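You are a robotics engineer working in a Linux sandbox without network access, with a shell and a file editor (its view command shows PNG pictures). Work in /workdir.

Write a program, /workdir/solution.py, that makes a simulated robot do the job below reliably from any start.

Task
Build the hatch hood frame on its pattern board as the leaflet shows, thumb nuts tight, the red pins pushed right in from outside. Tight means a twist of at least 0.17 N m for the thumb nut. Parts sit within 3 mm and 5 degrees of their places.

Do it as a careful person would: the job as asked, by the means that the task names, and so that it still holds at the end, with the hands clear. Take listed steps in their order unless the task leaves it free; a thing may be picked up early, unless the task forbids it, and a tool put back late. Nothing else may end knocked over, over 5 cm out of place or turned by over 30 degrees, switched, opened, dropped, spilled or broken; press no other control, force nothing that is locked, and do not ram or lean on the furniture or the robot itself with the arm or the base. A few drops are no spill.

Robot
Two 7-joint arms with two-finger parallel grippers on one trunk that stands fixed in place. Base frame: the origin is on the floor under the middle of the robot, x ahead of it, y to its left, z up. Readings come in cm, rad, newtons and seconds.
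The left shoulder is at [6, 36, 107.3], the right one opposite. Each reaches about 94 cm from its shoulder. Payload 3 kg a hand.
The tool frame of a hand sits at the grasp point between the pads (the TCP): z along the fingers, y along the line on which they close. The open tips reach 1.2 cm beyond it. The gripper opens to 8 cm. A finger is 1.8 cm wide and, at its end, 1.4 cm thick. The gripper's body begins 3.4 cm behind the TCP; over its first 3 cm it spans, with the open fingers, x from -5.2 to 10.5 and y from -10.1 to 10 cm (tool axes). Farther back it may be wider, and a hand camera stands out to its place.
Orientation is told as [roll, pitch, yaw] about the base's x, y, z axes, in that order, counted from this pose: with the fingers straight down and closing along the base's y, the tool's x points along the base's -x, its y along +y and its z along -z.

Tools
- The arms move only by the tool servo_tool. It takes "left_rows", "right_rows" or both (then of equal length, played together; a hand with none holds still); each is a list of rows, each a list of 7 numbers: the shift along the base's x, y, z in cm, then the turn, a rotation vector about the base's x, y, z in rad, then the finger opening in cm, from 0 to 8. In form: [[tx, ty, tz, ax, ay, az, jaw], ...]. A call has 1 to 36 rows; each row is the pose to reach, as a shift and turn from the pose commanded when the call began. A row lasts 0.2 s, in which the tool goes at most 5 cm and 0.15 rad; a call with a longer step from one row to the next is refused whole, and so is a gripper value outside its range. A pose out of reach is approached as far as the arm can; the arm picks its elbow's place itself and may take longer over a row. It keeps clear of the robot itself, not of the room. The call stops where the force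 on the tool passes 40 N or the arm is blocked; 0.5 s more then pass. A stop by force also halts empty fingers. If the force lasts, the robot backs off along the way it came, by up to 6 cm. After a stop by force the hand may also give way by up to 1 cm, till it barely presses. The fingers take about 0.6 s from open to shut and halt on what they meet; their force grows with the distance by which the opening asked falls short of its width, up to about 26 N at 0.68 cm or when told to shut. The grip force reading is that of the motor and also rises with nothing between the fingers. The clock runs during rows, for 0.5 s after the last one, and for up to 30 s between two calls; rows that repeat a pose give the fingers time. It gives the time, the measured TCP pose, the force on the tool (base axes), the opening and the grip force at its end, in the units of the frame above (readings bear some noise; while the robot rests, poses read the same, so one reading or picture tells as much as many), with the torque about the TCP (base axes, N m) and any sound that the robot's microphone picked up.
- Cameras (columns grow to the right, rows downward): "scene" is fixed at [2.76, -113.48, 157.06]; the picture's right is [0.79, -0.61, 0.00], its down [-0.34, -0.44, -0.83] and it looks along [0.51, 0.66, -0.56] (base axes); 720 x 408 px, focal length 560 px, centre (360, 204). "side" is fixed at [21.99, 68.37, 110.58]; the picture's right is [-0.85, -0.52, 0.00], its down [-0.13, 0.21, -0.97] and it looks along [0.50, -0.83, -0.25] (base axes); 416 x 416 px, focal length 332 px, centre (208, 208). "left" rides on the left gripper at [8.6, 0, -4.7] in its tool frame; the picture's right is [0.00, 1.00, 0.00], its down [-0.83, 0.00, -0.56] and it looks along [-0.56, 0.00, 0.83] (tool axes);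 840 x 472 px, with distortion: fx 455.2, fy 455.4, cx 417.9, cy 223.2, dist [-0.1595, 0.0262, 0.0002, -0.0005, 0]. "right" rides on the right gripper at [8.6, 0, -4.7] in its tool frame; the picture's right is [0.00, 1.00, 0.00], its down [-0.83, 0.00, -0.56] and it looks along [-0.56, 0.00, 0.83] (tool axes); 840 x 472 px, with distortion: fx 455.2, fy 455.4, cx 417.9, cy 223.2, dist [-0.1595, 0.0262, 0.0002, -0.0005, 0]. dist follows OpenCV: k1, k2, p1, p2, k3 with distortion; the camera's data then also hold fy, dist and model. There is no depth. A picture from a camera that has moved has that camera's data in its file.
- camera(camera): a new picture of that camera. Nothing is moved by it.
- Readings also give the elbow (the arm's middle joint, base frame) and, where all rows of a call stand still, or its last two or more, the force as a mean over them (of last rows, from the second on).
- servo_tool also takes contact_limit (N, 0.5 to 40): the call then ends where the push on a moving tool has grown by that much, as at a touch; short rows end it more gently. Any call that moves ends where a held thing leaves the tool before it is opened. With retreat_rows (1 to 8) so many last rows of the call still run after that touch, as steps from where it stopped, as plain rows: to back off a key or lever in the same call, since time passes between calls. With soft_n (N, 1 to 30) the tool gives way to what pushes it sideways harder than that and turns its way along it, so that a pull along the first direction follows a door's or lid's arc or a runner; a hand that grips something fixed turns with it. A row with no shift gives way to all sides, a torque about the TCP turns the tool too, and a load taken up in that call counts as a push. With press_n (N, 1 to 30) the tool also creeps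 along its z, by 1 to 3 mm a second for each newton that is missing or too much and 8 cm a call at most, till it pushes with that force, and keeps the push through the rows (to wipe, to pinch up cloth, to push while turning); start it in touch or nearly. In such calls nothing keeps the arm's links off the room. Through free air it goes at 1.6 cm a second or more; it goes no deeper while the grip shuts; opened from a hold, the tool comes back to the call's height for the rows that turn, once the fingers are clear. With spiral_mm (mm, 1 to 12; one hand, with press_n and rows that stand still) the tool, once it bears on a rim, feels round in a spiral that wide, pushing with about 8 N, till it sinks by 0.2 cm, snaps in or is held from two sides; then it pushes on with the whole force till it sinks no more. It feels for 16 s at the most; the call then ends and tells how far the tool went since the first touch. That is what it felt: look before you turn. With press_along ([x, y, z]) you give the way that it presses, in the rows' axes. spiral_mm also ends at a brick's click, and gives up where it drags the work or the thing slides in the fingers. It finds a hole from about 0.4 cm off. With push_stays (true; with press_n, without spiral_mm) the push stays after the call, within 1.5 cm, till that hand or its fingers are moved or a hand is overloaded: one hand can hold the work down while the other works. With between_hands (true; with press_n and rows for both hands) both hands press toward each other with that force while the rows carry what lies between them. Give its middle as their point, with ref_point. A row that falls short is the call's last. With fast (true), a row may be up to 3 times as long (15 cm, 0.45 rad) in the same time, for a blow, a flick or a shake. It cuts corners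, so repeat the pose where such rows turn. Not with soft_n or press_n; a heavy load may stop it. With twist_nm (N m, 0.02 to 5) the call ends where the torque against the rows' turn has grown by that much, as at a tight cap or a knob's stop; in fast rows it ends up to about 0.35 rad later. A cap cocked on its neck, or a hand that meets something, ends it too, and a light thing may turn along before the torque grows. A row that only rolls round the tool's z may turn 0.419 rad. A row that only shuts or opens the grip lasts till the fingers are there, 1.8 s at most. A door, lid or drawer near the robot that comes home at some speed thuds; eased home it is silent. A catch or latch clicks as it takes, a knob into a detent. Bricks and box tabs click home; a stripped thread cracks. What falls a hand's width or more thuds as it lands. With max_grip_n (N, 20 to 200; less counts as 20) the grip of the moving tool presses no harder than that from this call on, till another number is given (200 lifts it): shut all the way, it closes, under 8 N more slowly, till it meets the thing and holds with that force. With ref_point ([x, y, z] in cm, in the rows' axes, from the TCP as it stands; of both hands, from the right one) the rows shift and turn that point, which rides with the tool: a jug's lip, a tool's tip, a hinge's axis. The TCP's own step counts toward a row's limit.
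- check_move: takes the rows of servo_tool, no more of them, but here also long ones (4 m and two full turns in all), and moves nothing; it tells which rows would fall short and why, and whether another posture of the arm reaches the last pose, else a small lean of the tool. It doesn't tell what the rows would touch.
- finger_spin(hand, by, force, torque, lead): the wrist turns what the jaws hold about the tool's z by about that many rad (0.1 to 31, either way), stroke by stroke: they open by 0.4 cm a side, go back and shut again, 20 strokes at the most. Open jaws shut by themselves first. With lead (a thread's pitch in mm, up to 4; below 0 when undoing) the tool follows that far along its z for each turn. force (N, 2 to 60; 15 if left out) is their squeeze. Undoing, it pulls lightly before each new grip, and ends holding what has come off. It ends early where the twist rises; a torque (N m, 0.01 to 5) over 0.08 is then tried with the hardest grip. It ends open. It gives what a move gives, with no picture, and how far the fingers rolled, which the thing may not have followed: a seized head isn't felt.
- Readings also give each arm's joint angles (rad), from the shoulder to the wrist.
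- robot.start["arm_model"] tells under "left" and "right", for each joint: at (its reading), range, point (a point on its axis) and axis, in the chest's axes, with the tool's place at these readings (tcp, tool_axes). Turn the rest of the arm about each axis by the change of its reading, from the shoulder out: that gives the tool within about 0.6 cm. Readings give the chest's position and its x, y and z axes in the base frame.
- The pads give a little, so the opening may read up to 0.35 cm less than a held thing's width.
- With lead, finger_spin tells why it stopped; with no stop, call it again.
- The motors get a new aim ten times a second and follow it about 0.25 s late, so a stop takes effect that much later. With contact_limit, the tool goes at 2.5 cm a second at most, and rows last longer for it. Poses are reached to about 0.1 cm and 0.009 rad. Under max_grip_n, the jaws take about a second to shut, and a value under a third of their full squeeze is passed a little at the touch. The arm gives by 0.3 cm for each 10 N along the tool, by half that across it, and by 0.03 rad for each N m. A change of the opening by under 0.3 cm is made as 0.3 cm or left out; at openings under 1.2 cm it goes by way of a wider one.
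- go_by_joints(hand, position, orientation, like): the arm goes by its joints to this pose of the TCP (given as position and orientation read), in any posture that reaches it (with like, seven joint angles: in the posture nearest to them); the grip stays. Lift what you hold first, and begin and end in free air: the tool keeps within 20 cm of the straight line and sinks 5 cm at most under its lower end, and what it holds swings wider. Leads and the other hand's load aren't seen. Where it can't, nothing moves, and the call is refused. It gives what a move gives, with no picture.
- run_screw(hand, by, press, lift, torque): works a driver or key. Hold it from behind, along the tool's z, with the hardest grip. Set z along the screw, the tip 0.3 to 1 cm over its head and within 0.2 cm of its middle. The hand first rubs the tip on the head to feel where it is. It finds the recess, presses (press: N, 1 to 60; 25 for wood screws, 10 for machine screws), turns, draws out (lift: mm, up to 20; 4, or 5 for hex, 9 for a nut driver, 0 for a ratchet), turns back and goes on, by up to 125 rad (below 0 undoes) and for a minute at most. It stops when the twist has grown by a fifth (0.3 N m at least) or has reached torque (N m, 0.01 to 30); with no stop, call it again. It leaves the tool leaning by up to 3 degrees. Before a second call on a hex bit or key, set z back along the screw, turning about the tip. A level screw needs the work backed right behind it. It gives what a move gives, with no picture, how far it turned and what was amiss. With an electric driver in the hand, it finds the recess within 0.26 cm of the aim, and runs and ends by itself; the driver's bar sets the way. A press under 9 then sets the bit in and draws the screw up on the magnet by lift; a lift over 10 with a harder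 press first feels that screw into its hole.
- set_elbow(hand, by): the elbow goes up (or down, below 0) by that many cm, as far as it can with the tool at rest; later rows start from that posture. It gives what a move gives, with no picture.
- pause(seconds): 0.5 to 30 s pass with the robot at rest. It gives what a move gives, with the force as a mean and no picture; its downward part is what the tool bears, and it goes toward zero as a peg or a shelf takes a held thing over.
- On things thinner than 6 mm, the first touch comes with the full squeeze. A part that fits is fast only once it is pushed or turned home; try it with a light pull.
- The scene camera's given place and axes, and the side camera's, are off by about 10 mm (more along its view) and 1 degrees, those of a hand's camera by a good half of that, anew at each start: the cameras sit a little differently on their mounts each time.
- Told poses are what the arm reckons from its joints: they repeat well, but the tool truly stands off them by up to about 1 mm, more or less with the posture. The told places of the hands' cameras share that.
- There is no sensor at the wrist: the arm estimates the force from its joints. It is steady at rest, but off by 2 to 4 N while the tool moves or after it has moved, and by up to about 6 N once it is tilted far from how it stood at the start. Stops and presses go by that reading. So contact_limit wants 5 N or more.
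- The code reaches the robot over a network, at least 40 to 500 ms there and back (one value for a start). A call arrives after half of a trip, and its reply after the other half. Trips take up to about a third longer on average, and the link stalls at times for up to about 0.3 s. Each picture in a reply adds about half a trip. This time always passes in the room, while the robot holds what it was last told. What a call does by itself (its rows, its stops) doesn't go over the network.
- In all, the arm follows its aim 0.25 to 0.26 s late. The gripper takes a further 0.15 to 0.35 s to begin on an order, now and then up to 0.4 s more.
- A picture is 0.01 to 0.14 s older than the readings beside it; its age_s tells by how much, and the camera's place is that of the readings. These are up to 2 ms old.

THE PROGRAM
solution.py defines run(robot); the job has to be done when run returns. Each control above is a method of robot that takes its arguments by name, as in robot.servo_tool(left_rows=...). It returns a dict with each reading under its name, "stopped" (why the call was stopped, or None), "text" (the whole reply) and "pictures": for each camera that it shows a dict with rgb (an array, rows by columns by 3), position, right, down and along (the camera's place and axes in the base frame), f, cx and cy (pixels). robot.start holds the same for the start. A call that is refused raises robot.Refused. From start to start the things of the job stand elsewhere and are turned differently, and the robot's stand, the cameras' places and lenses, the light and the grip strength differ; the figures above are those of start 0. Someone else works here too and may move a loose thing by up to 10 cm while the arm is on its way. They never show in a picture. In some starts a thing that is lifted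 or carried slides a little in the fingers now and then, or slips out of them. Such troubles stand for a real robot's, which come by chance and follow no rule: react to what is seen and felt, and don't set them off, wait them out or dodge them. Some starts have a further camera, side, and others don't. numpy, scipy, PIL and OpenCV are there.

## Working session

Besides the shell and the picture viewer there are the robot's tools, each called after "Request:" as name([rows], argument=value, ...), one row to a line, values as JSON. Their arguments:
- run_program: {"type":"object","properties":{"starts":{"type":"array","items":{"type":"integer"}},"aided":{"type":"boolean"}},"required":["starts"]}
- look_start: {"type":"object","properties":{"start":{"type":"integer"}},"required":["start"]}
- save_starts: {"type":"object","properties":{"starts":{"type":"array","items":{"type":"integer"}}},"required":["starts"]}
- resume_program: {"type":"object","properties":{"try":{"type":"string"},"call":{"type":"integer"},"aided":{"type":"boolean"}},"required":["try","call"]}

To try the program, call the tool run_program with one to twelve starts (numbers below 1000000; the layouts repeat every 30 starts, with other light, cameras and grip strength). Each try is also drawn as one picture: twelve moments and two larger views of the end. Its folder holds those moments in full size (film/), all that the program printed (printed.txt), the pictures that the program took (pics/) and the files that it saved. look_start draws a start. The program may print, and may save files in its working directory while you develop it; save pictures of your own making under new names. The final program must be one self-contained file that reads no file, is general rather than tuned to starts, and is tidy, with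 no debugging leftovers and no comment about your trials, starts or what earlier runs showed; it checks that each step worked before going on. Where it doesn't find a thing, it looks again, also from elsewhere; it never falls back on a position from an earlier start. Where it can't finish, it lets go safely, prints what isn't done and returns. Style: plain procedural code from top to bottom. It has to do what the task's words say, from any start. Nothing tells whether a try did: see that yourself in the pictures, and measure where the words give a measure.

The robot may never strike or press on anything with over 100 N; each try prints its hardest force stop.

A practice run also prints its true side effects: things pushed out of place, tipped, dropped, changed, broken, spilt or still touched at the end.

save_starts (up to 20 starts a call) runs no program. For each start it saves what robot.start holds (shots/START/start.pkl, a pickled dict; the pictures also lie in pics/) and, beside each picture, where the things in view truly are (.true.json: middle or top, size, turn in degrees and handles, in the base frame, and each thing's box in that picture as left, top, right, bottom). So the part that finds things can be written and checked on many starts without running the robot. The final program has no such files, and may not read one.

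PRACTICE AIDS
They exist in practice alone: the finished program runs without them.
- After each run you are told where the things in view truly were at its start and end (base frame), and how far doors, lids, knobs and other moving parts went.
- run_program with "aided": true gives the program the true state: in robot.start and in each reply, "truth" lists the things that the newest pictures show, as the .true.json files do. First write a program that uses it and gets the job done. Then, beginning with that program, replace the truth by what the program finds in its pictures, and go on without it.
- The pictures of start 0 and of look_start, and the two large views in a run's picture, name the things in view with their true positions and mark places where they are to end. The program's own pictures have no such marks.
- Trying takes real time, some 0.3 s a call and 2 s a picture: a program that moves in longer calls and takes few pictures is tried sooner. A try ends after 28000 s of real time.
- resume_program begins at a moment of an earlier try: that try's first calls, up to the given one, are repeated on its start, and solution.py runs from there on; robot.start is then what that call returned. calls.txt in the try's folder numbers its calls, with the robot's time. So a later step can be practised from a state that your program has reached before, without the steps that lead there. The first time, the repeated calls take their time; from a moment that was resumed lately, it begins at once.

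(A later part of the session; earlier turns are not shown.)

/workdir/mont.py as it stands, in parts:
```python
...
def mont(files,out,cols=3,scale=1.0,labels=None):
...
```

```bash
cd /workdir && ls && cat src/1_shapes.py && cat src/2_vision.py
```

```text
ba0.py
devlib.py
fit0.py
lib.py
mont.py
pics
runs
shots
solution.py
src
start0
t1.py
t2.py
t3.py
t4.py
t5.py
t6.py
tmp
truth.py
tune.py
vis0.py
"""Builds the hatch hood frame: pads, deck mounts, thumb nuts, bows, pins and battens.

Parts are found and measured by fitting their edges in the pictures of the hand cameras.
Lengths are in cm, angles in rad, and poses are 4 x 4 matrices in the base frame.
"""
import itertools

import cv2
import numpy as np
from numpy import pi
from numpy.linalg import inv, norm
from scipy.spatial.transform import Rotation

X, Y, Z = np.eye(3)
HANDS = ("right", "left")
OTHER = {"right": "left", "left": "right"}


# ---------------------------------------------------------------- poses

def unit(v):
    return v / np.maximum(norm(v, axis=-1, keepdims=True), 1e-9)


def rigid(shift=(0, 0, 0), turn=(0, 0, 0)):
    pose = np.eye(4)
    pose[:3, :3] = cv2.Rodrigues(np.array(turn, float))[0]
    pose[:3, 3] = shift
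    return pose


def flat(x, y, z, yaw=0.0):
    return rigid((x, y, z), (0, 0, yaw))


def frame(origin, z_axis, y_hint=None):
    """The pose at origin with this z axis and its y axis nearest to the hint."""
    z = unit(np.array(z_axis, float))
    if y_hint is None:
        y_hint = Y if abs(z[1]) < 0.9 else X
    x = unit(np.cross(y_hint, z))
    pose = rigid(origin)
    pose[:3, :3] = np.column_stack([x, np.cross(z, x), z])
    return pose


def shifted(pose, shift):
    return rigid(shift) @ pose


def turned(pose, turn, about):
    return rigid(about) @ rigid(turn=turn) @ rigid(-np.asarray(about)) @ pose


def transform(pose, points):
    return np.asarray(points, float) @ pose[:3, :3].T + pose[:3, 3]


def turn_between(start, end):
    return Rotation.from_matrix(end[:3, :3] @ start[:3, :3].T).as_rotvec()


def distance(a, b):
    return norm(a[:3, 3] - b[:3, 3])


def yaw_of(pose):
    return np.arctan2(pose[1, 0], pose[0, 0])


def wrap(angle):
    return (angle + pi) % (2 * pi) - pi


# ---------------------------------------------------------------- shapes
# A shape holds edge samples (point, tangent, the normals of both faces, and a signed radius
# where the edge is the contour of a rod) and solids (pose, half sizes, round or not).

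def shape(edges=(), solids=()):
    return {"edges": np.vstack([np.zeros((0, 13)), *edges]), "solids": list(solids)}


def join(*shapes):
    return shape([s["edges"] for s in shapes], [solid for s in shapes for solid in s["solids"]])


def placed(pose, body):
    edges = body["edges"].copy()
    edges[:, :12] = (edges[:, :12].reshape(-1, 3) @ pose[:3, :3].T).reshape(-1, 12)
    edges[:, :3] += pose[:3, 3]
    return shape([edges], [(pose @ at, half, is_round) for at, half, is_round in body["solids"]])


def segment(a, b, face, other_face, radius=0.0):
    a, b = np.array(a, float), np.array(b, float)
    length = norm(b - a)
    count = int(max(1, min(length / 0.14, 12), length / 0.4))
    points = a + np.outer((np.arange(count) + 0.5) / count, b - a)
    return np.c_[points, np.tile(np.r_[unit(b - a), face, other_face, radius], (count, 1))]


def circle(centre, axis, radius, walled=False):
    at = frame(centre, axis)
    angles = np.linspace(0, 2 * pi, int(max(24, 30 * radius)), endpoint=False)
    radial = np.outer(np.cos(angles), at[:3, 0]) + np.outer(np.sin(angles), at[:3, 1])
    face = np.tile(at[:3, 2], (len(angles), 1))
    return np.c_[at[:3, 3] + radius * radial, np.cross(face, radial), face,
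                 radial if walled else face, 0 * angles]


def prism_edges(corners, z0, z1):
    corners = np.array(corners, float)
    following = np.roll(corners, -1, axis=0)
    sides = unit(np.cross(np.c_[following - corners, np.zeros(len(corners))], Z))
    edges = []
    for k, (a, b) in enumerate(zip(corners, following)):
        edges += [segment([*a, z0], [*a, z1], sides[k - 1], sides[k]),
                  segment([*a, z1], [*b, z1], sides[k], Z),
                  segment([*a, z0], [*b, z0], sides[k], -Z)]
    return edges


def box_solid(xs, ys, zs):
    low, high = np.sort([xs, ys, zs], axis=1).T
    return rigid((low + high) / 2), (high - low) / 2, False


def rod_solid(a, b, radius):
    a, b = np.array(a, float), np.array(b, float)
    return frame((a + b) / 2, b - a), np.array([radius, radius, norm(b - a) / 2]), True


def box(xs, ys, zs):
    (x0, x1), (y0, y1) = sorted(xs), sorted(ys)
    return shape(prism_edges([(x0, y0), (x1, y0), (x1, y1), (x0, y1)], *zs), [box_solid(xs, ys, zs)])


def rod(a, b, radius, caps=(False, True)):
    axis = np.subtract(b, a)
    edges = [segment(a, b, Z, Z, side * radius) for side in (1, -1)]
    edges += [circle(end, side * axis, radius, walled=True)
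              for end, side, shown in zip((a, b), (-1, 1), caps) if shown]
    return shape(edges, [rod_solid(a, b, radius)])


def hole(centre, axis, radius):
    return shape([circle(centre, axis, radius)])


def surface_points(body, step=0.45):
    """Points all over the solids of a shape, to keep the arms away from."""
    clouds = []
    for at, half, is_round in body["solids"]:
        spacing = max(step, np.sort(half)[1] / 16)
        grid = np.stack(np.meshgrid(*[np.linspace(-1, 1, int(2 * h / spacing) + 2) for h in half]), -1)
        grid = grid[np.abs(grid).max(-1) == 1]
        if is_round:
            grid[:, :2] = unit(grid[:, :2]) * np.abs(grid[:, :2]).max(1, keepdims=True)
        clouds.append(transform(at, grid * half))
    return np.vstack(clouds)


# ---------------------------------------------------------------- the kit

SIGNS = (1, -1)
CORNERS = list(itertools.product(SIGNS, SIGNS))
BOARD_THICKNESS, PAD_THICKNESS, PLATE_THICKNESS = 1.2, 1.2, 0.5
STUD_X, STUD_Y, STUD_HEIGHT = 5.8, 13.0, 3.0
FORK_OFFSET, FORK_HALF_WIDTH, PIN_HEIGHT = 5.2, 0.94, 2.2
BOW_HEIGHT, PEG_SPACING = 15.0, 5.5


def board_shape():
    pieces = [box((-13.5, 13.5), (-17, 17), (-BOARD_THICKNESS, 0))]
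    for grow in (-0.06, 0.06):
        line = [(sx * 8.19 + (1.48 + grow) * np.cos(a), sy * 7.98 + (1.48 + grow) * np.sin(a), 0)
                for k, (sx, sy) in enumerate([(1, 1), (-1, 1), (-1, -1), (1, -1)])
                for a in np.linspace(k * pi / 2, (k + 1) * pi / 2, 5)]
        pieces.append(shape([segment(line[k - 1], line[k], Z, Z) for k in range(len(line))]))
    for sx, sy in CORNERS:
        x, y = sx * STUD_X, sy * STUD_Y
        pieces += [hole((sx * 12.2, sy * 9.0, 0.02), Z, 0.39), rod((x, y, 0), (x, y, STUD_HEIGHT), 0.26)]
    return join(*pieces)


def pad_shape():
    top = PAD_THICKNESS
    return join(box((-13.2, 13.2), (-1.8, 1.8), (0, top)),
                *[hole((s * STUD_X, 0, top), Z, 0.345) for s in SIGNS],
                *[rod((s * 8.3, 0, top), (s * 8.3, 0, 1.9), 0.25) for s in SIGNS])


def mount_shape():
    """The origin lies under the stud hole, and x points to the fork."""
    top, fork = PLATE_THICKNESS, FORK_OFFSET
    pieces = [box((-1.4, 6.8), (-1.4, 1.4), (0, top)), hole((0, 0, top), Z, 0.345), hole((2.5, 0, top), Z, 0.345)]
    for s in SIGNS:
        pieces += [box((fork - 1.36, fork + 1.36), (s * 0.47, s * FORK_HALF_WIDTH), (top, 3.28)),
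                   box((fork + s * 1.06, fork + s * 1.36), (-0.47, 0.47), (top, 1.6)),
                   hole((fork, s * FORK_HALF_WIDTH, PIN_HEIGHT), s * Y, 0.36),
                   hole((fork, s * 0.47, PIN_HEIGHT), -s * Y, 0.36)]
    return join(*pieces)


def nut_shape():
    return join(rod((0, 0, 0.55), (0, 0, 1.8), 1.17, caps=(True, True)),
                rod((0, 0, 0), (0, 0, 0.55), 0.87, caps=(True, False)), hole((0, 0, 1.8), Z, 0.33))


def bow_shape():
    """The origin lies midway between the feet, and y runs from foot to foot."""
    bend, top = 5.0, BOW_HEIGHT
    pieces = [rod((0, bend - STUD_Y, top), (0, STUD_Y - bend, top), 1.1, caps=(False, False))]
    for s in SIGNS:
        y = s * STUD_Y
        arc = [(0, y - s * bend * (1 - np.cos(a)), top - bend * (1 - np.sin(a))) for a in np.linspace(0, pi / 2, 11)]
        line = [(0, y, 6.4)] + arc
        pieces += [rod(a, b, 1.1, caps=(False, False)) for a, b in zip(line, line[1:])]
        pieces += [rod((0, y, 3.7), (0, y, 6.3), 1.4), box((-1, 1), (y - 0.4, y + 0.4), (0, 3.2)),
                   hole((0, y + 0.4, 1.7), Y, 0.36), hole((0, y - 0.4, 1.7), -Y, 0.36)]
    pieces += [rod((0, k * PEG_SPACING, top + 1.1), (0, k * PEG_SPACING, top + 2.55), 0.28) for k in (-1, 0, 1)]
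    return join(*pieces)


def pin_shape():
    """The origin lies on the face of the collar, and x points to the tip."""
    hexagon = [(0.77 * np.cos(k * pi / 3), 0.77 * np.sin(k * pi / 3)) for k in range(6)]
    along_x = frame((0, 0, 0), X, Z)
    pieces = [rod((0, 0, 0), (2.4, 0, 0), 0.25), rod((-1.0, 0, 0), (-0.32, 0, 0), 0.55, caps=(False, False))]
    for back, front in ((-0.32, 0.0), (-2.6, -1.0)):
        solid = rod_solid((0, 0, back), (0, 0, front), 0.68)
        pieces.append(placed(along_x, shape(prism_edges(hexagon, back, front), [solid])))
    return join(*pieces)


def batten_shape():
    return join(box((-12.8, 12.8), (-1, 1), (0, 1.05)), *[hole((s * 11, 0, 1.05), Z, 0.395) for s in SIGNS])


def rack_shape():
    pieces = [box((-15.2, 15.2), (-6.0, 6.0), (0, 0.8))]
    for sx, sy in CORNERS:
        pieces += [box((sx * 11.9, sx * 14.1), (sy * 1.85, sy * 5.35), (0.8, 2.8)),
                   hole((sx * 6.0, sy * 4.5, 0.82), Z, 0.39)]
    return join(*pieces)


def leaflet_shape():
    """The leaning leaflet, from its lower edge."""
    return placed(rigid(turn=0.53 * Y), box((0, 0.6), (-21.2, 21.2), (0, 31.5)))


SHAPES = {"board": board_shape(), "pad": pad_shape(), "mount": mount_shape(), "nut": nut_shape(),
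          "bow": bow_shape(), "pin": pin_shape(), "batten": batten_shape(), "rack": rack_shape(),
          "leaflet": leaflet_shape()}
CLOUDS = {kind: surface_points(body) for kind, body in SHAPES.items()}


# ---------------------------------------------------------------- edges in pictures
# A view holds a picture, its gradients, its lens, the camera's pose ("eye") and the solids of
# the robot that may hide things ("arms").

def make_view(picture):
    image = cv2.GaussianBlur(picture["rgb"].astype(np.float32), (0, 0), 0.7)
    axes = Rotation.from_matrix(np.column_stack([picture[k] for k in ("right", "down", "along")]))
    told = rigid(picture["position"], axes.as_rotvec())
    return {"image": image, "told": told, "eye": told, "arms": [],
            "gradients": [cv2.Scharr(image, -1, dx, 1 - dx, scale=1 / 32) for dx in (1, 0)],
            "focal": np.array([picture["f"], picture.get("fy", picture["f"])]),
            "centre": np.array([picture["cx"], picture["cy"]]),
            "dist": np.array(picture.get("dist", np.zeros(5)), float)}


def project(view, points):
    """Pixels of points that are given in the camera's frame."""
    depth = np.maximum(points[..., 2], 0.5)
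    x, y = np.clip(points[..., 0] / depth, -3, 3), np.clip(points[..., 1] / depth, -3, 3)
    k1, k2, p1, p2, k3 = view["dist"]
    r = x * x + y * y
    gain = 1 + r * (k1 + r * (k2 + r * k3))
    bent = np.stack([x * gain + 2 * p1 * x * y + p2 * (r + 2 * x * x),
                     y * gain + 2 * p2 * x * y + p1 * (r + 2 * y * y)], -1)
    return bent * view["focal"] + view["centre"]


def in_picture(view, points, border=4):
    pixels = project(view, points)
    size = np.array(view["image"].shape[1::-1])
    return (points[..., 2] > 1) & (pixels > border).all(-1) & (pixels < size - border).all(-1)


def sample(image, pixels):
    pixels = pixels.astype(np.float32)
    return cv2.remap(image, pixels[..., 0], pixels[..., 1], cv2.INTER_CUBIC, borderMode=cv2.BORDER_REPLICATE)


def hidden(points, eye, solids, grow):
    """Which points have one of the solids between them and the eye."""
    result = np.zeros(len(points), bool)
    if not solids or not len(points):
        return result
    sight = unit(points - eye)
    for at, half, is_round in solids:
        middle = at[:3, 3] - eye
        near = np.flatnonzero(~result & (middle @ middle - (sight @ middle) ** 2 < (norm(half) + 0.3) ** 2))
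        if not len(near):
            continue
        start = (points[near] - at[:3, 3]) @ at[:3, :3]
        way = (eye - points[near]) @ at[:3, :3] + 1e-9
        limits = np.array([(s * (half + grow) - start) / way for s in SIGNS])
        enter, leave = limits.min(0).max(1), limits.max(0).min(1)
        if is_round:
            a, b = (way[:, :2] ** 2).sum(1), (start[:, :2] * way[:, :2]).sum(1)
            root = np.sqrt(np.maximum(b * b - a * ((start[:, :2] ** 2).sum(1) - (half[0] + grow) ** 2), 0))
            enter, leave = np.maximum(enter, (-b - root) / a), np.minimum(leave, (-b + root) / a)
        result[near] = np.maximum(enter, 0.03 / norm(way, axis=1) * (grow > 0)) < np.minimum(leave, 1)
    return result


def outline(body, eye):
    """Points and tangents of the edges that a shape shows to an eye in its own frame."""
    edges = body["edges"]
    points, tangents, radius = edges[:, :3].copy(), edges[:, 3:6], edges[:, 12:]
    sight = eye - points
    facing = ((sight * edges[:, 6:9]).sum(1) > 0) | ((sight * edges[:, 9:12]).sum(1) > 0) | (radius[:, 0] != 0)
    across = sight - tangents * (sight * tangents).sum(1, keepdims=True)
    ratio = np.minimum(np.abs(radius) / np.maximum(norm(across, axis=1, keepdims=True), 1e-6), 1)
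    points += np.abs(radius) * ratio * unit(across) + radius * np.sqrt(1 - ratio ** 2) * np.cross(tangents, unit(across))
    facing &= norm(across, axis=1) > 0.15 * norm(sight, axis=1)
    points, tangents = points[facing], tangents[facing]
    free = ~hidden(points, eye, body["solids"], -0.03)
    return points[free], tangents[free]


def visible_edges(view, body, pose, blockers):
    """The outline of a shape, in its own frame, without what the picture misses or other things hide."""
    to_camera = inv(view["eye"]) @ pose
    points, tangents = outline(body, inv(to_camera)[:3, 3])
    keep = np.flatnonzero(in_picture(view, transform(to_camera, points)))
    world, eye = transform(pose, points[keep]), view["eye"][:3, 3]
    keep = keep[~(hidden(world, eye, view["arms"], 0.08) | hidden(world, eye, blockers, -0.08))]
    keep = keep[np.linspace(0, len(keep) - 1, min(len(keep), 700)).astype(int)]
    return points[keep], tangents[keep]


def edge_candidates(view, points, tangents, reach):
    """Across each expected edge: the normal in the picture, and the offset and strength of the edges there."""
    pixels = project(view, points)
    along = unit(project(view, points + 0.01 * tangents) - pixels)
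    normal = along[:, ::-1] * (-1, 1)
    steps = np.arange(-reach - 1, reach + 2.0)
    line = pixels[:, None] + steps[:, None] * normal[:, None]
    gx, gy = (sum(sample(g, line + k * along[:, None]) for k in (-1.5, 0, 1.5)) / 3 for g in view["gradients"])
    across, lengthwise = (((gx * d[:, :1, None] + gy * d[:, 1:, None]) ** 2).mean(2) for d in (normal, along))
    strength = np.maximum(across - 3 * lengthwise, 0) / (across + lengthwise + 9)
    before, here, after = (np.log(across[:, k:k + len(steps) - 2] + 1e-3) for k in range(3))
    peak = (here >= before) & (here > after)
    offsets = steps[1:-1] + peak * 0.5 * (before - after) / np.minimum(before - 2 * here + after, -1e-6)
    return normal, offsets, strength[:, 1:-1] * peak


def settle(x, jacobian, offsets, strength, widths):
    """Draws the parameters to the nearest edges, ever more narrowly. Returns them and each point's match."""
    rows = np.arange(len(offsets))
    for width in widths:
        misses = offsets - (jacobian @ x)[:, None]
        weights = strength / (1 + (misses / width) ** 2) ** 2
        best = weights.argmax(1)
        weighted = jacobian.T * weights[rows, best] / (2.0 + width ** 2)
        x = np.linalg.solve(weighted @ jacobian + np.eye(len(x)), weighted @ offsets[rows, best])
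    return x, (strength * np.exp(-0.5 * ((offsets - (jacobian @ x)[:, None]) / 1.1) ** 2)).max(1)


def promising_starts(jacobian, offsets, strength, reach):
    """Among random parameters, a few distinct ones that put the outline near many edges."""
    trials = np.random.default_rng(0).normal(size=(2500, jacobian.shape[1]))
    nearness = cv2.GaussianBlur(cv2.dilate(strength.astype(np.float32), np.ones((1, 1 + 2 * (reach // 12 + 1)))), (5, 1), 0)
    nearness = np.pad(nearness, ((0, 0), (1, 1)))
    rows = np.arange(0, len(offsets), 1 + len(offsets) // 500)
    shifts = trials @ jacobian[rows].T + offsets[rows, reach]
    columns = np.clip(np.rint(shifts - 2 * offsets[rows, reach]).astype(int) + reach + 1, 0, 2 * reach + 2)
    starts = []
    for k in np.argsort(-nearness[rows, columns].sum(1))[:80]:
        if len(starts) < 8 and all(np.abs(shifts[k] - shifts[j]).mean() > 0.08 * reach for j in starts):
            starts.append(k)
    return list(trials[starts])


def fit(body, views, place, spread, blockers=()):
    """Finds the parameters that lay a shape's outline on the edges in the views.

    place(parameters) gives the shape's pose as each view has it; the parameters are expected
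    within about spread of zero. Also returns the share of the outline that met an edge, and
    the number of outline points in sight.
    """
    spread = np.array(spread, float)
    x, match = np.zeros(len(spread)), np.zeros(0)
    for stage in range(3):
        def to_cameras(at):
            return [inv(view["eye"]) @ pose for view, pose in zip(views, place(at * spread))]

        poses, nudged = to_cameras(x), [to_cameras(x + 0.01 * e) for e in np.eye(len(x))]
        seen = []
        for k, view in enumerate(views):
            points, tangents = visible_edges(view, body, view["eye"] @ poses[k], blockers)
            if len(points) >= 5:
                here = transform(poses[k], points)
                flow = [project(view, transform(other[k], points)) - project(view, here) for other in nudged]
                seen.append((view, here, tangents @ poses[k][:3, :3].T, np.stack(flow, -1) / 0.01))
        if not seen:
            return x * spread, 0.0, 0
        typical = np.median(np.concatenate([norm(flow, axis=(1, 2)) for *_, flow in seen]))
        reach = int(np.clip(2.2 * typical, 5, (60, 9, 5)[stage]))
        found = [edge_candidates(view, points, tangents, reach) for view, points, tangents, _ in seen]
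        jacobian = np.vstack([np.einsum("ni,nik->nk", f[0], s[3]) for f, s in zip(found, seen)])
        offsets, strength = (np.vstack([f[k] for f in found]) for k in (1, 2))
        offsets += (jacobian @ x)[:, None]
        fine = [2.0, 1.5, 1.2, 1.0, 1.0]
        results = [settle(x, jacobian, offsets, strength, fine)]
        if stage < 2:
            results.append(settle(x, jacobian, offsets, strength, [*np.geomspace(reach, 2.5, 7), *fine]))
        if stage == 0 and reach > 5:
            results += [settle(start, jacobian, offsets, strength, [2 + reach / 10, 2.5, *fine])
                        for start in promising_starts(jacobian, offsets, strength, reach)]
        x, match = max(results, key=lambda r: r[1].sum() - 0.3 * r[0] @ r[0])
    return x * spread, float(match.mean()), len(match)


def fit_pose(body, views, guess, spread, blockers=(), pivot=(0, 0, 0)):
    """Refines a pose by shifts along, and turns about, the shape's own axes through the pivot."""
    free = np.flatnonzero(spread)

    def pose_for(values):
        change = np.zeros(6)
        change[free] = values
        return guess @ rigid(np.add(pivot, change[:3]), change[3:]) @ rigid(np.negative(pivot))

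    values, quality, count = fit(body, views, lambda v: [pose_for(v)] * len(views), np.array(spread)[free], blockers)
    return pose_for(values), quality, count


# ---------------------------------------------------------------- searching the bench

def edge_map(views, area, height, scale):
    """The edges that the views agree on at one height, seen from above, by their doubled angle."""
    xs, ys = (np.arange(low, high, 1 / scale) for low, high in area)
    grid = np.stack(np.meshgrid(xs, ys, [height], indexing="ij"), -1)[:, :, 0]
    total, weight = np.zeros((len(xs), len(ys), 2), np.float32), np.zeros((len(xs), len(ys)), np.float32)
    for view in views:
        points = transform(inv(view["eye"]), grid)
        coarse = grid[::4, ::4]
        free = ~hidden(coarse.reshape(-1, 3), view["eye"][:3, 3], view["arms"], 0.3).reshape(coarse.shape[:2])
        usable = in_picture(view, points) & np.kron(free, np.ones((4, 4), bool))[:len(xs), :len(ys)]
        usable = cv2.erode(usable.astype(np.float32), np.ones((3, 3))) * np.minimum(1, (40 / norm(points, axis=2)) ** 3)
        image = sample(view["image"], project(view, points))
        gx, gy = (cv2.Scharr(image, -1, dx, 1 - dx, scale=1 / 32) for dx in (0, 1))
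        xx, yy, xy = (gx * gx).mean(2), (gy * gy).mean(2), (gx * gy).mean(2)
        total += np.dstack([xx - yy, 2 * xy]) * (usable / (xx + yy + 60))[..., None]
        weight += usable
    return total / np.maximum(weight, 0.5)[..., None]


def search(body, views, area, base, yaws, count, scale=7):
    """The likeliest poses of a shape that rests at height base, with their scores."""
    points, tangents = outline(body, 1000 * Z)
    levels = np.round(points[:, 2], 1)
    common = [z for z in np.unique(levels) if np.mean(levels == z) > 0.15]
    maps = {z: edge_map(views, area, base + z, scale) for z in common}
    half = int(norm(points[:, :2], axis=1).max() * scale) + 2
    scores = []
    for yaw in yaws:
        score = 0
        for z in common:
            cells = np.rint(transform(flat(0, 0, 0, yaw), points[levels == z])[:, :2] * scale).astype(int) + half
            doubled = 2 * (np.arctan2(tangents[levels == z, 1], tangents[levels == z, 0]) + yaw + pi / 2)
            for k, wave in enumerate((np.cos, np.sin)):
                kernel = np.zeros((2 * half + 1, 2 * half + 1), np.float32)
                np.add.at(kernel, tuple(cells.T), wave(doubled))
                score = score + cv2.filter2D(maps[z][..., k], -1, kernel, borderType=cv2.BORDER_CONSTANT)
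        scores.append(score / np.isin(levels, common).sum())
    best, which = np.max(scores, 0), np.argmax(scores, 0)
    found = []
    for _ in range(count):
        i, j = np.unravel_index(best.argmax(), best.shape)
        found.append((flat(area[0][0] + i / scale, area[1][0] + j / scale, base, yaws[which[i, j]]), float(best[i, j])))
        cv2.circle(best, (int(j), int(i)), int(1.2 * scale), -1, -1)
    return found
```

```bash
cd /workdir && cat lib.py devlib.py truth.py mont.py tune.py; cat solution.py | tail -80; ls runs runs/004_start0 | head -50
```

```text
import glob,pickle
for f in sorted(glob.glob('/workdir/src/[0-9]*.py')):
    exec(compile(open(f).read(),f,'exec'))
np.set_printoptions(suppress=True,linewidth=200,precision=3)
from mont import mont
def overlay(view,body,pose,zoom=2,pad=15,blockers=(),crop=True,col=(0,255,0),im=None):
    P,_=visible_edges(view,body,pose,blockers); uv=project(view,transform(inv(view['eye'])@pose,P))
    img=np.clip(view['image'],0,255).astype(np.uint8)[...,::-1]
    lo,hi=np.array([0,0]),np.array(img.shape[1::-1])
    if crop and len(uv): lo=np.maximum(uv.min(0)-pad,0).astype(int); hi=np.minimum(uv.max(0)+pad,hi).astype(int)
    if im is None: im=cv2.resize(img[lo[1]:hi[1],lo[0]:hi[0]],None,fx=zoom,fy=zoom,interpolation=cv2.INTER_CUBIC)
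    for u in (uv-lo+.5)*zoom-.5: cv2.circle(im,(int(u[0]*16),int(u[1]*16)),14,col,-1,cv2.LINE_AA,4)
    return im
def p6(T): return np.r_[T[:3,3],Rotation.from_matrix(T[:3,:3]).as_euler('xyz')]
import numpy as np, pickle, cv2
from scipy.spatial.transform import Rotation as Rot
R0=np.diag([-1.,1,-1])
CAMP=np.array([8.6,0,-4.7]); CAMA=np.array([-0.5644,0,0.8255])
st={}
LOG=[]
def ori(rpy): return Rot.from_euler('xyz',rpy).as_matrix()@R0
def pose(h):
    r=st['r']; return np.array(r[h+'_position']), ori(r[h+'_orientation'])
def go(h,p,Rb,jaw=8,**kw):
    if np.shape(Rb)==(3,): Rb=ori(Rb)
    p0,Ra=pose(h)
    d=np.array(p)-p0; w=Rot.from_matrix(Rb@Ra.T).as_rotvec()
    n=int(max(np.linalg.norm(d)/kw.pop('step',4),np.linalg.norm(w)/0.13))+1
    rows=[list(d*(i+1)/n)+list(w*(i+1)/n)+[jaw] for i in range(n)]
    rows+=[rows[-1]]*2
    r=st['robot'].servo_tool(**{h+'_rows':rows[:36]},**kw); st['r']=r
    p1,R1=pose(h)
    print(h,np.round(p,2),'err',np.round(p1-p,2),np.round(Rot.from_matrix(R1@Rb.T).as_rotvec(),3),r['stopped'],'F',r[h+'_wrist_force'],'gap',r[h+'_finger_gap'])
    return r
def snap(h,tag=''):
    r=st['robot'].camera(camera=h); st['r']={**st['r'],**r}
    LOG.append((h,tag,{k:v for k,v in r.items() if k!='pictures'},r['pictures'][h]))
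    return r['pictures'][h]
def look(h,t,rpy,d,tag=''):
    R=ori(rpy); c=np.array(t)-R@CAMA*d
    go(h,c-R@CAMP,R); return snap(h,tag)
def begin(robot):
    st['robot']=robot; st['r']=robot.start
def end():
    pickle.dump(LOG,open('log.pkl','wb'))
import json,glob,pickle,numpy as np
def truth(s):
    T={}
    for f in glob.glob(f'shots/{s}/pics/000_*.true.json'):
        for t in json.load(open(f))['things']:
            T[(t['name'],tuple(t['centre']))]=t
    return [T[k] for k in sorted(T)]
if __name__=='__main__':
  for s in range(30):
    st=pickle.load(open(f'shots/{s}/start.pkl','rb'))
    T=truth(s)
    print(s,'L',st['left_position'],st['left_orientation'],'R',st['right_position'],st['right_orientation'],'chest',st['chest position'],list(st['pictures']))
    for n in sorted({t['name'] for t in T}):
        if s<3 or n in('hood bow',):
            print('   ',n,[(*t['centre'],t['yaw']) for t in T if t['name']==n])
import sys,cv2,numpy as np
def mont(files,out,cols=3,scale=1.0,labels=None):
    ims=[]
    for i,f in enumerate(files):
        im=cv2.imread(f) if isinstance(f,str) else f.copy()
        im=cv2.resize(im,None,fx=scale,fy=scale,interpolation=cv2.INTER_AREA if scale<1 else cv2.INTER_CUBIC)
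        t=labels[i] if labels else (f[-30:] if isinstance(f,str) else str(i))
        cv2.putText(im,str(t),(4,16),0,0.5,(0,255,255),1)
        ims.append(im)
    h=max(i.shape[0] for i in ims); w=max(i.shape[1] for i in ims)
    rows=(len(ims)+cols-1)//cols
    M=np.zeros((rows*h,cols*w,3),np.uint8)
    for i,im in enumerate(ims):
        M[i//cols*h:i//cols*h+im.shape[0],i%cols*w:i%cols*w+im.shape[1]]=im
    cv2.imwrite(out,M)
if __name__=='__main__':
    mont(sys.argv[4:],sys.argv[1],int(sys.argv[2]),float(sys.argv[3]))
from lib import *
def tune(build,d,views,T,sp,step=0.06,rounds=3,blockers=()):
    d=dict(d)
    def q(d):
        b=build(**d); T2,qq,n=fit_pose(b,views,T,sp,blockers); return qq
    best=q(d)
    for r in range(rounds):
        for k in d:
            c=[(q({**d,k:d[k]+s*step}),d[k]+s*step) for s in (-4,-2,-1,1,2,4)]
            if max(c)[0]>best: best,d[k]=max(c)
        step/=2
    print({k:round(v,3) for k,v in d.items()},round(best,3),p6(fit_pose(build(**d),views,T,sp,blockers)[0]))
    return d
import numpy as np, pickle, cv2
from scipy.spatial.transform import Rotation as Rot
R0=np.diag([-1.,1,-1])
CAMP=np.array([8.6,0,-4.7]); CAMA=np.array([-0.5644,0,0.8255])
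st={}
LOG=[]
def ori(rpy): return Rot.from_euler('xyz',rpy).as_matrix()@R0
def pose(h):
    r=st['r']; return np.array(r[h+'_position']), ori(r[h+'_orientation'])
def go(h,p,Rb,jaw=8,**kw):
    if np.shape(Rb)==(3,): Rb=ori(Rb)
    p0,Ra=pose(h)
    d=np.array(p)-p0; w=Rot.from_matrix(Rb@Ra.T).as_rotvec()
    n=int(max(np.linalg.norm(d)/kw.pop('step',4),np.linalg.norm(w)/0.13))+1
    rows=[list(d*(i+1)/n)+list(w*(i+1)/n)+[jaw] for i in range(n)]
    rows+=[rows[-1]]*2
    r=st['robot'].servo_tool(**{h+'_rows':rows[:36]},**kw); st['r']=r
    p1,R1=pose(h)
    print(h,np.round(p,2),'err',np.round(p1-p,2),np.round(Rot.from_matrix(R1@Rb.T).as_rotvec(),3),r['stopped'],'F',r[h+'_wrist_force'],'gap',r[h+'_finger_gap'])
    return r
def snap(h,tag=''):
    r=st['robot'].camera(camera=h); st['r']={**st['r'],**r}
    LOG.append((h,tag,{k:v for k,v in r.items() if k!='pictures'},r['pictures'][h]))
    return r['pictures'][h]
def look(h,t,rpy,d,tag=''):
    R=ori(rpy); c=np.array(t)-R@CAMA*d
    go(h,c-R@CAMP,R); return snap(h,tag)
def begin(robot):
    st['robot']=robot; st['r']=robot.start
def end():
    pickle.dump(LOG,open('log.pkl','wb'))
def run(robot):
    begin(robot)
    go('left',[45,30,112],[0,0,0])
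    B=[73,-16,75]
    for rpy,d in [([0,0.5,0],36),([0,0,0],34),([0,0.1,0.8],34),([0,0.1,1.57],34),([0.3,0.3,0],34),([0,0.1,-0.8],34),([0,0.1,-1.5],34),([-0.3,0.3,0],34)]:
        look('right',B,rpy,d,'board')
    for t in [[67,-29,76.5],[79,-29,76.5]]:
        look('right',t,[0,0,0],16,'stud')
    look('right',[67,-3,76.5],[0,0,0],16,'stud')
    look('right',[58.7,-18.3,75],[0,0,0],16,'pin')
    look('right',[58.7,-18.3,75],[0,0.4,0],14,'pin')
    look('right',[56.6,-27.7,75],[0,0,1.0],15,'pin')
    look('right',[58.5,-6,75],[0,0,0],15,'nut')
    look('right',[58.5,-6,75],[0,0.4,0],14,'nut')
    for rpy,d in [([0,0,0],25),([0,0.4,0],15),([0,0,0],16),([0,-0.4,0],18),([0,0,1.05],16),([0,-0.2,2.0],17),([0,0,1.05],25),([0,0,-0.5],16),([0,0,-1.5],16)]:
        look('right',[57.7,-55.2,75.5],rpy,d,'mount')
    look('right',[75,-41.3,75],[0,0.3,0],25,'batten')
    look('right',[64,-41.3,75],[0,0,0],15,'batten')
    look('right',[74,-41.3,75],[0,0,1.5],25,'batten')
    go('right',[50,-40,108],[0,0,0])
    go('left',[62,5,106],[0,0,0])
    look('left',[69.3,5,75],[0,0.3,0],28,'pad')
    look('left',[62,5,75],[0,0,0],16,'pad')
    go('left',[62,5,106],[0,0,0])
    look('left',[74,23,85],[0,0,0],36,'bow')
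    look('left',[60,23,78],[0,0,0],24,'bow')
    look('left',[60,23,78],[0,-0.5,0],20,'bow')
    go('left',[55,23,106],[0,0,0])
    look('left',[74,23,88],[0,0,-1.57],27,'bow')
    look('left',[72,27,83],[0,-0.5,-1.57],30,'bow')
    look('left',[62,27,78],[0,-0.4,-1.57],22,'bow')
    go('left',[62,40,108],[0,0,-1.57])
    go('left',[50,20,108],[0,0,0])
    go('right',[55,-15,100],[0,0,0])
    look('left',[52,-15,105],[0,-0.9,-1.57],35,'hand')
    go('right',[55,-15,100],[0,0,0.8]); snap('left','hand')
    go('right',[55,-15,100],[0,0,1.57]); snap('left','hand')
    go('right',[55,-15,100],[0,0,0]);go('right',[55,-15,100],[0,0,-1.4],0); snap('left','hand'); snap('right','shut')
    end()
runs:
003_start0
004_start0

runs/004_start0:
calls.txt
film
film.png
log.pkl
pics
printed.txt
solution.py
```

View /workdir/start0/pics/000_scene.png

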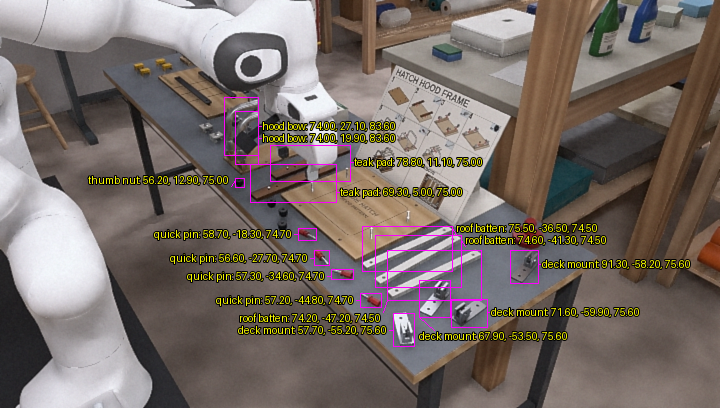

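```bash
cd /workdir && ls runs/004_start0/pics | head -50; ls tmp pics; python3 -c "
from mont import mont
import glob
f=sorted(glob.glob('runs/004_start0/pics/*.png'))
print(len(f))
mont([f[i] for i in (0,1,11,14,17,25,28,30,33)],'tmp/m.png',3,0.75)
"; python3 truth.py | head -40
```

```text
000_left.json
000_left.png
000_right.json
000_right.png
000_scene.json
000_scene.png
000_side.json
000_side.png
004_right.json
004_right.png
006_right.json
006_right.png
009_right.json
009_right.png
011_right.json
011_right.png
014_right.json
014_right.png
016_right.json
016_right.png
019_right.json
019_right.png
021_right.json
021_right.png
024_right.json
024_right.png
026_right.json
026_right.png
029_right.json
029_right.png
031_right.json
031_right.png
034_right.json
034_right.png
036_right.json
036_right.png
039_right.json
039_right.png
041_right.json
041_right.png
044_right.json
044_right.png
046_right.json
046_right.png
048_right.json
048_right.png
051_right.json
051_right.png
054_right.json
054_right.png
pics:

tmp:
X0.pkl
X1.pkl
a.jpg
a.png
b.jpg
45
0 L [57.0, -0.88, 105.87] [0.0, 0.0, 0.0] R [45.88, -37.72, 108.76] [0.0, 0.0, 0.0] chest [0.0, 0.01, 107.3] ['scene', 'right', 'left', 'side']
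    deck mount [(57.7, -55.2, 75.6, 150.0), (67.9, -53.5, 75.6, -71.0), (71.6, -59.9, 75.6, 94.0), (91.3, -58.2, 75.6, -77.0)]
    hood bow [(74.0, 19.9, 83.6, 0.0), (74.0, 27.1, 83.6, 0.0)]
    quick pin [(56.6, -27.7, 74.7, 175.0), (57.2, -44.8, 74.7, -167.0), (57.3, -34.6, 74.7, -150.0), (58.7, -18.3, 74.7, -167.0)]
    roof batten [(74.2, -47.2, 74.5, -93.0), (74.6, -41.3, 74.5, -88.0), (75.5, -36.5, 74.5, -93.0)]
    teak pad [(69.3, 5.0, 75.0, -88.0), (78.8, 11.1, 75.0, -88.0)]
    thumb nut [(56.2, 12.9, 75.0, -107.0)]
1 L [40.86, 3.8, 109.1] [-0.005, 0.004, 0.005] R [42.39, -43.39, 103.24] [0.0, 0.0, 0.0] chest [0.02, 0.02, 107.31] ['scene', 'right', 'left', 'side']
    deck mount [(65.2, -54.6, 75.6, -95.0), (69.4, -48.3, 75.6, -68.0), (76.0, -55.5, 75.6, -99.0), (89.7, -48.8, 75.6, 113.0)]
    hood bow [(74.0, 24.9, 83.6, 0.0), (74.0, 32.1, 83.6, 0.0)]
    quick pin [(55.3, -16.5, 74.7, -173.0), (56.6, -28.7, 74.7, -169.0), (59.4, -18.1, 74.7, 179.0), (60.2, -38.8, 74.7, -169.0)]
    roof batten [(76.0, -42.8, 74.5, -90.0), (76.0, -32.4, 74.5, -90.0), (77.9, -37.8, 74.5, -97.0)]
    teak pad [(71.4, 10.4, 75.0, -88.0), (74.7, 18.7, 75.0, 92.0)]
    thumb nut [(54.8, 18.6, 75.0, 3.0)]
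2 L [48.36, 3.97, 102.36] [0.0, 0.0, 0.0] R [47.03, -36.28, 108.71] [0.0, 0.002, 0.0] chest [-0.01, 0.0, 107.3] ['scene', 'right', 'left', 'side']
    deck mount [(57.7, -53.6, 75.6, -70.0), (69.2, -51.8, 75.6, -125.0), (83.6, -51.5, 75.6, -172.0), (93.7, -48.3, 75.6, -3.0)]
    hood bow [(74.0, 24.9, 83.6, 0.0), (74.0, 32.1, 83.6, 0.0)]
    quick pin [(55.6, -32.3, 74.7, -179.0), (57.0, -22.7, 74.7, 173.0), (58.7, -11.1, 74.7, 178.0), (59.1, -45.2, 74.7, 174.0)]
    roof batten [(73.2, -32.4, 74.5, -85.0), (77.5, -43.3, 74.5, -88.0), (77.5, -37.9, 74.5, -88.0)]
    teak pad [(72.9, 9.6, 75.0, -90.0), (78.1, 18.4, 75.0, -93.0)]
    thumb nut [(60.3, 18.8, 75.0, 28.0)]
3 L [57.25, -1.37, 106.61] [0.0, 0.0, 0.0] R [48.53, -38.72, 103.52] [0.0, 0.0, 0.0] chest [0.01, 0.01, 107.31] ['scene', 'right', 'left', 'side']
    hood bow [(74.0, 19.9, 83.6, 0.0), (74.0, 27.1, 83.6, 0.0)]
4 L [40.6, 6.04, 109.13] [0.0, 0.0, 0.0] R [49.62, -44.09, 109.7] [0.0, 0.0, 0.0] chest [-0.01, -0.0, 107.29] ['scene', 'right', 'left', 'side']
    hood bow [(74.0, 24.9, 83.6, 0.0), (74.0, 32.1, 83.6, 0.0)]
5 L [48.17, 5.61, 103.12] [0.002, 0.002, 0.0] R [49.06, -42.25, 104.35] [0.0, 0.002, 0.0] chest [-0.0, 0.02, 107.3] ['scene', 'right', 'left', 'side']
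    hood bow [(74.0, 24.9, 83.6, 0.0), (74.0, 32.1, 83.6, 0.0)]
6 L [59.14, 1.28, 109.36] [0.0, -0.002, -0.002] R [46.25, -38.23, 101.81] [0.0, 0.0, -0.002] chest [0.01, -0.02, 107.31] ['scene', 'right', 'left', 'side']
    hood bow [(74.0, 24.9, 83.6, 0.0), (74.0, 32.1, 83.6, 0.0)]
7 L [62.48, 0.63, 100.14] [0.0, 0.0, 0.002] R [46.1, -34.94, 99.89] [0.0, -0.002, 0.0] chest [0.01, 0.01, 107.3] ['scene', 'right', 'left', 'side']
    hood bow [(74.0, 24.9, 83.6, 0.0), (74.0, 32.1, 83.6, 0.0)]
8 L [40.91, 3.37, 105.53] [0.0, 0.0, 0.0] R [36.48, -38.03, 103.37] [0.0, 0.0, 0.0] chest [-0.01, 0.0, 107.31] ['scene', 'right', 'left', 'side']
    hood bow [(74.0, 19.9, 83.6, 0.0), (74.0, 27.1, 83.6, 0.0)]
9 L [57.45, 2.16, 99.79] [0.0, 0.0, 0.0] R [39.88, -34.19, 101.55] [0.0, 0.0, 0.0] chest [-0.01, -0.01, 107.29] ['scene', 'right', 'left', 'side']
    hood bow [(74.0, 24.9, 83.6, 0.0), (74.0, 32.1, 83.6, 0.0)]
10 L [40.89, 3.56, 109.07] [0.0, 0.0, 0.0] R [38.98, -38.06, 108.58] [0.0, -0.002, 0.0] chest [-0.0, 0.0, 107.3] ['scene', 'right', 'left', 'side']
    hood bow [(74.0, 24.9, 83.6, 0.0), (74.0, 32.1, 83.6, 0.0)]
11 L [64.92, 1.98, 101.22] [0.0, 0.0, 0.0] R [44.45, -47.18, 99.73] [0.0, 0.002, 0.0] chest [0.01, 0.0, 107.31] ['scene', 'right', 'left', 'side']
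    hood bow [(74.0, 24.9, 83.6, 0.0), (74.0, 32.1, 83.6, 0.0)]
12 L [40.93, 3.39, 105.86] [0.0, 0.0, 0.0] R [44.88, -38.35, 106.61] [0.0, 0.0, 0.0] chest [-0.01, -0.01, 107.29] ['scene', 'right', 'left', 'side']
```

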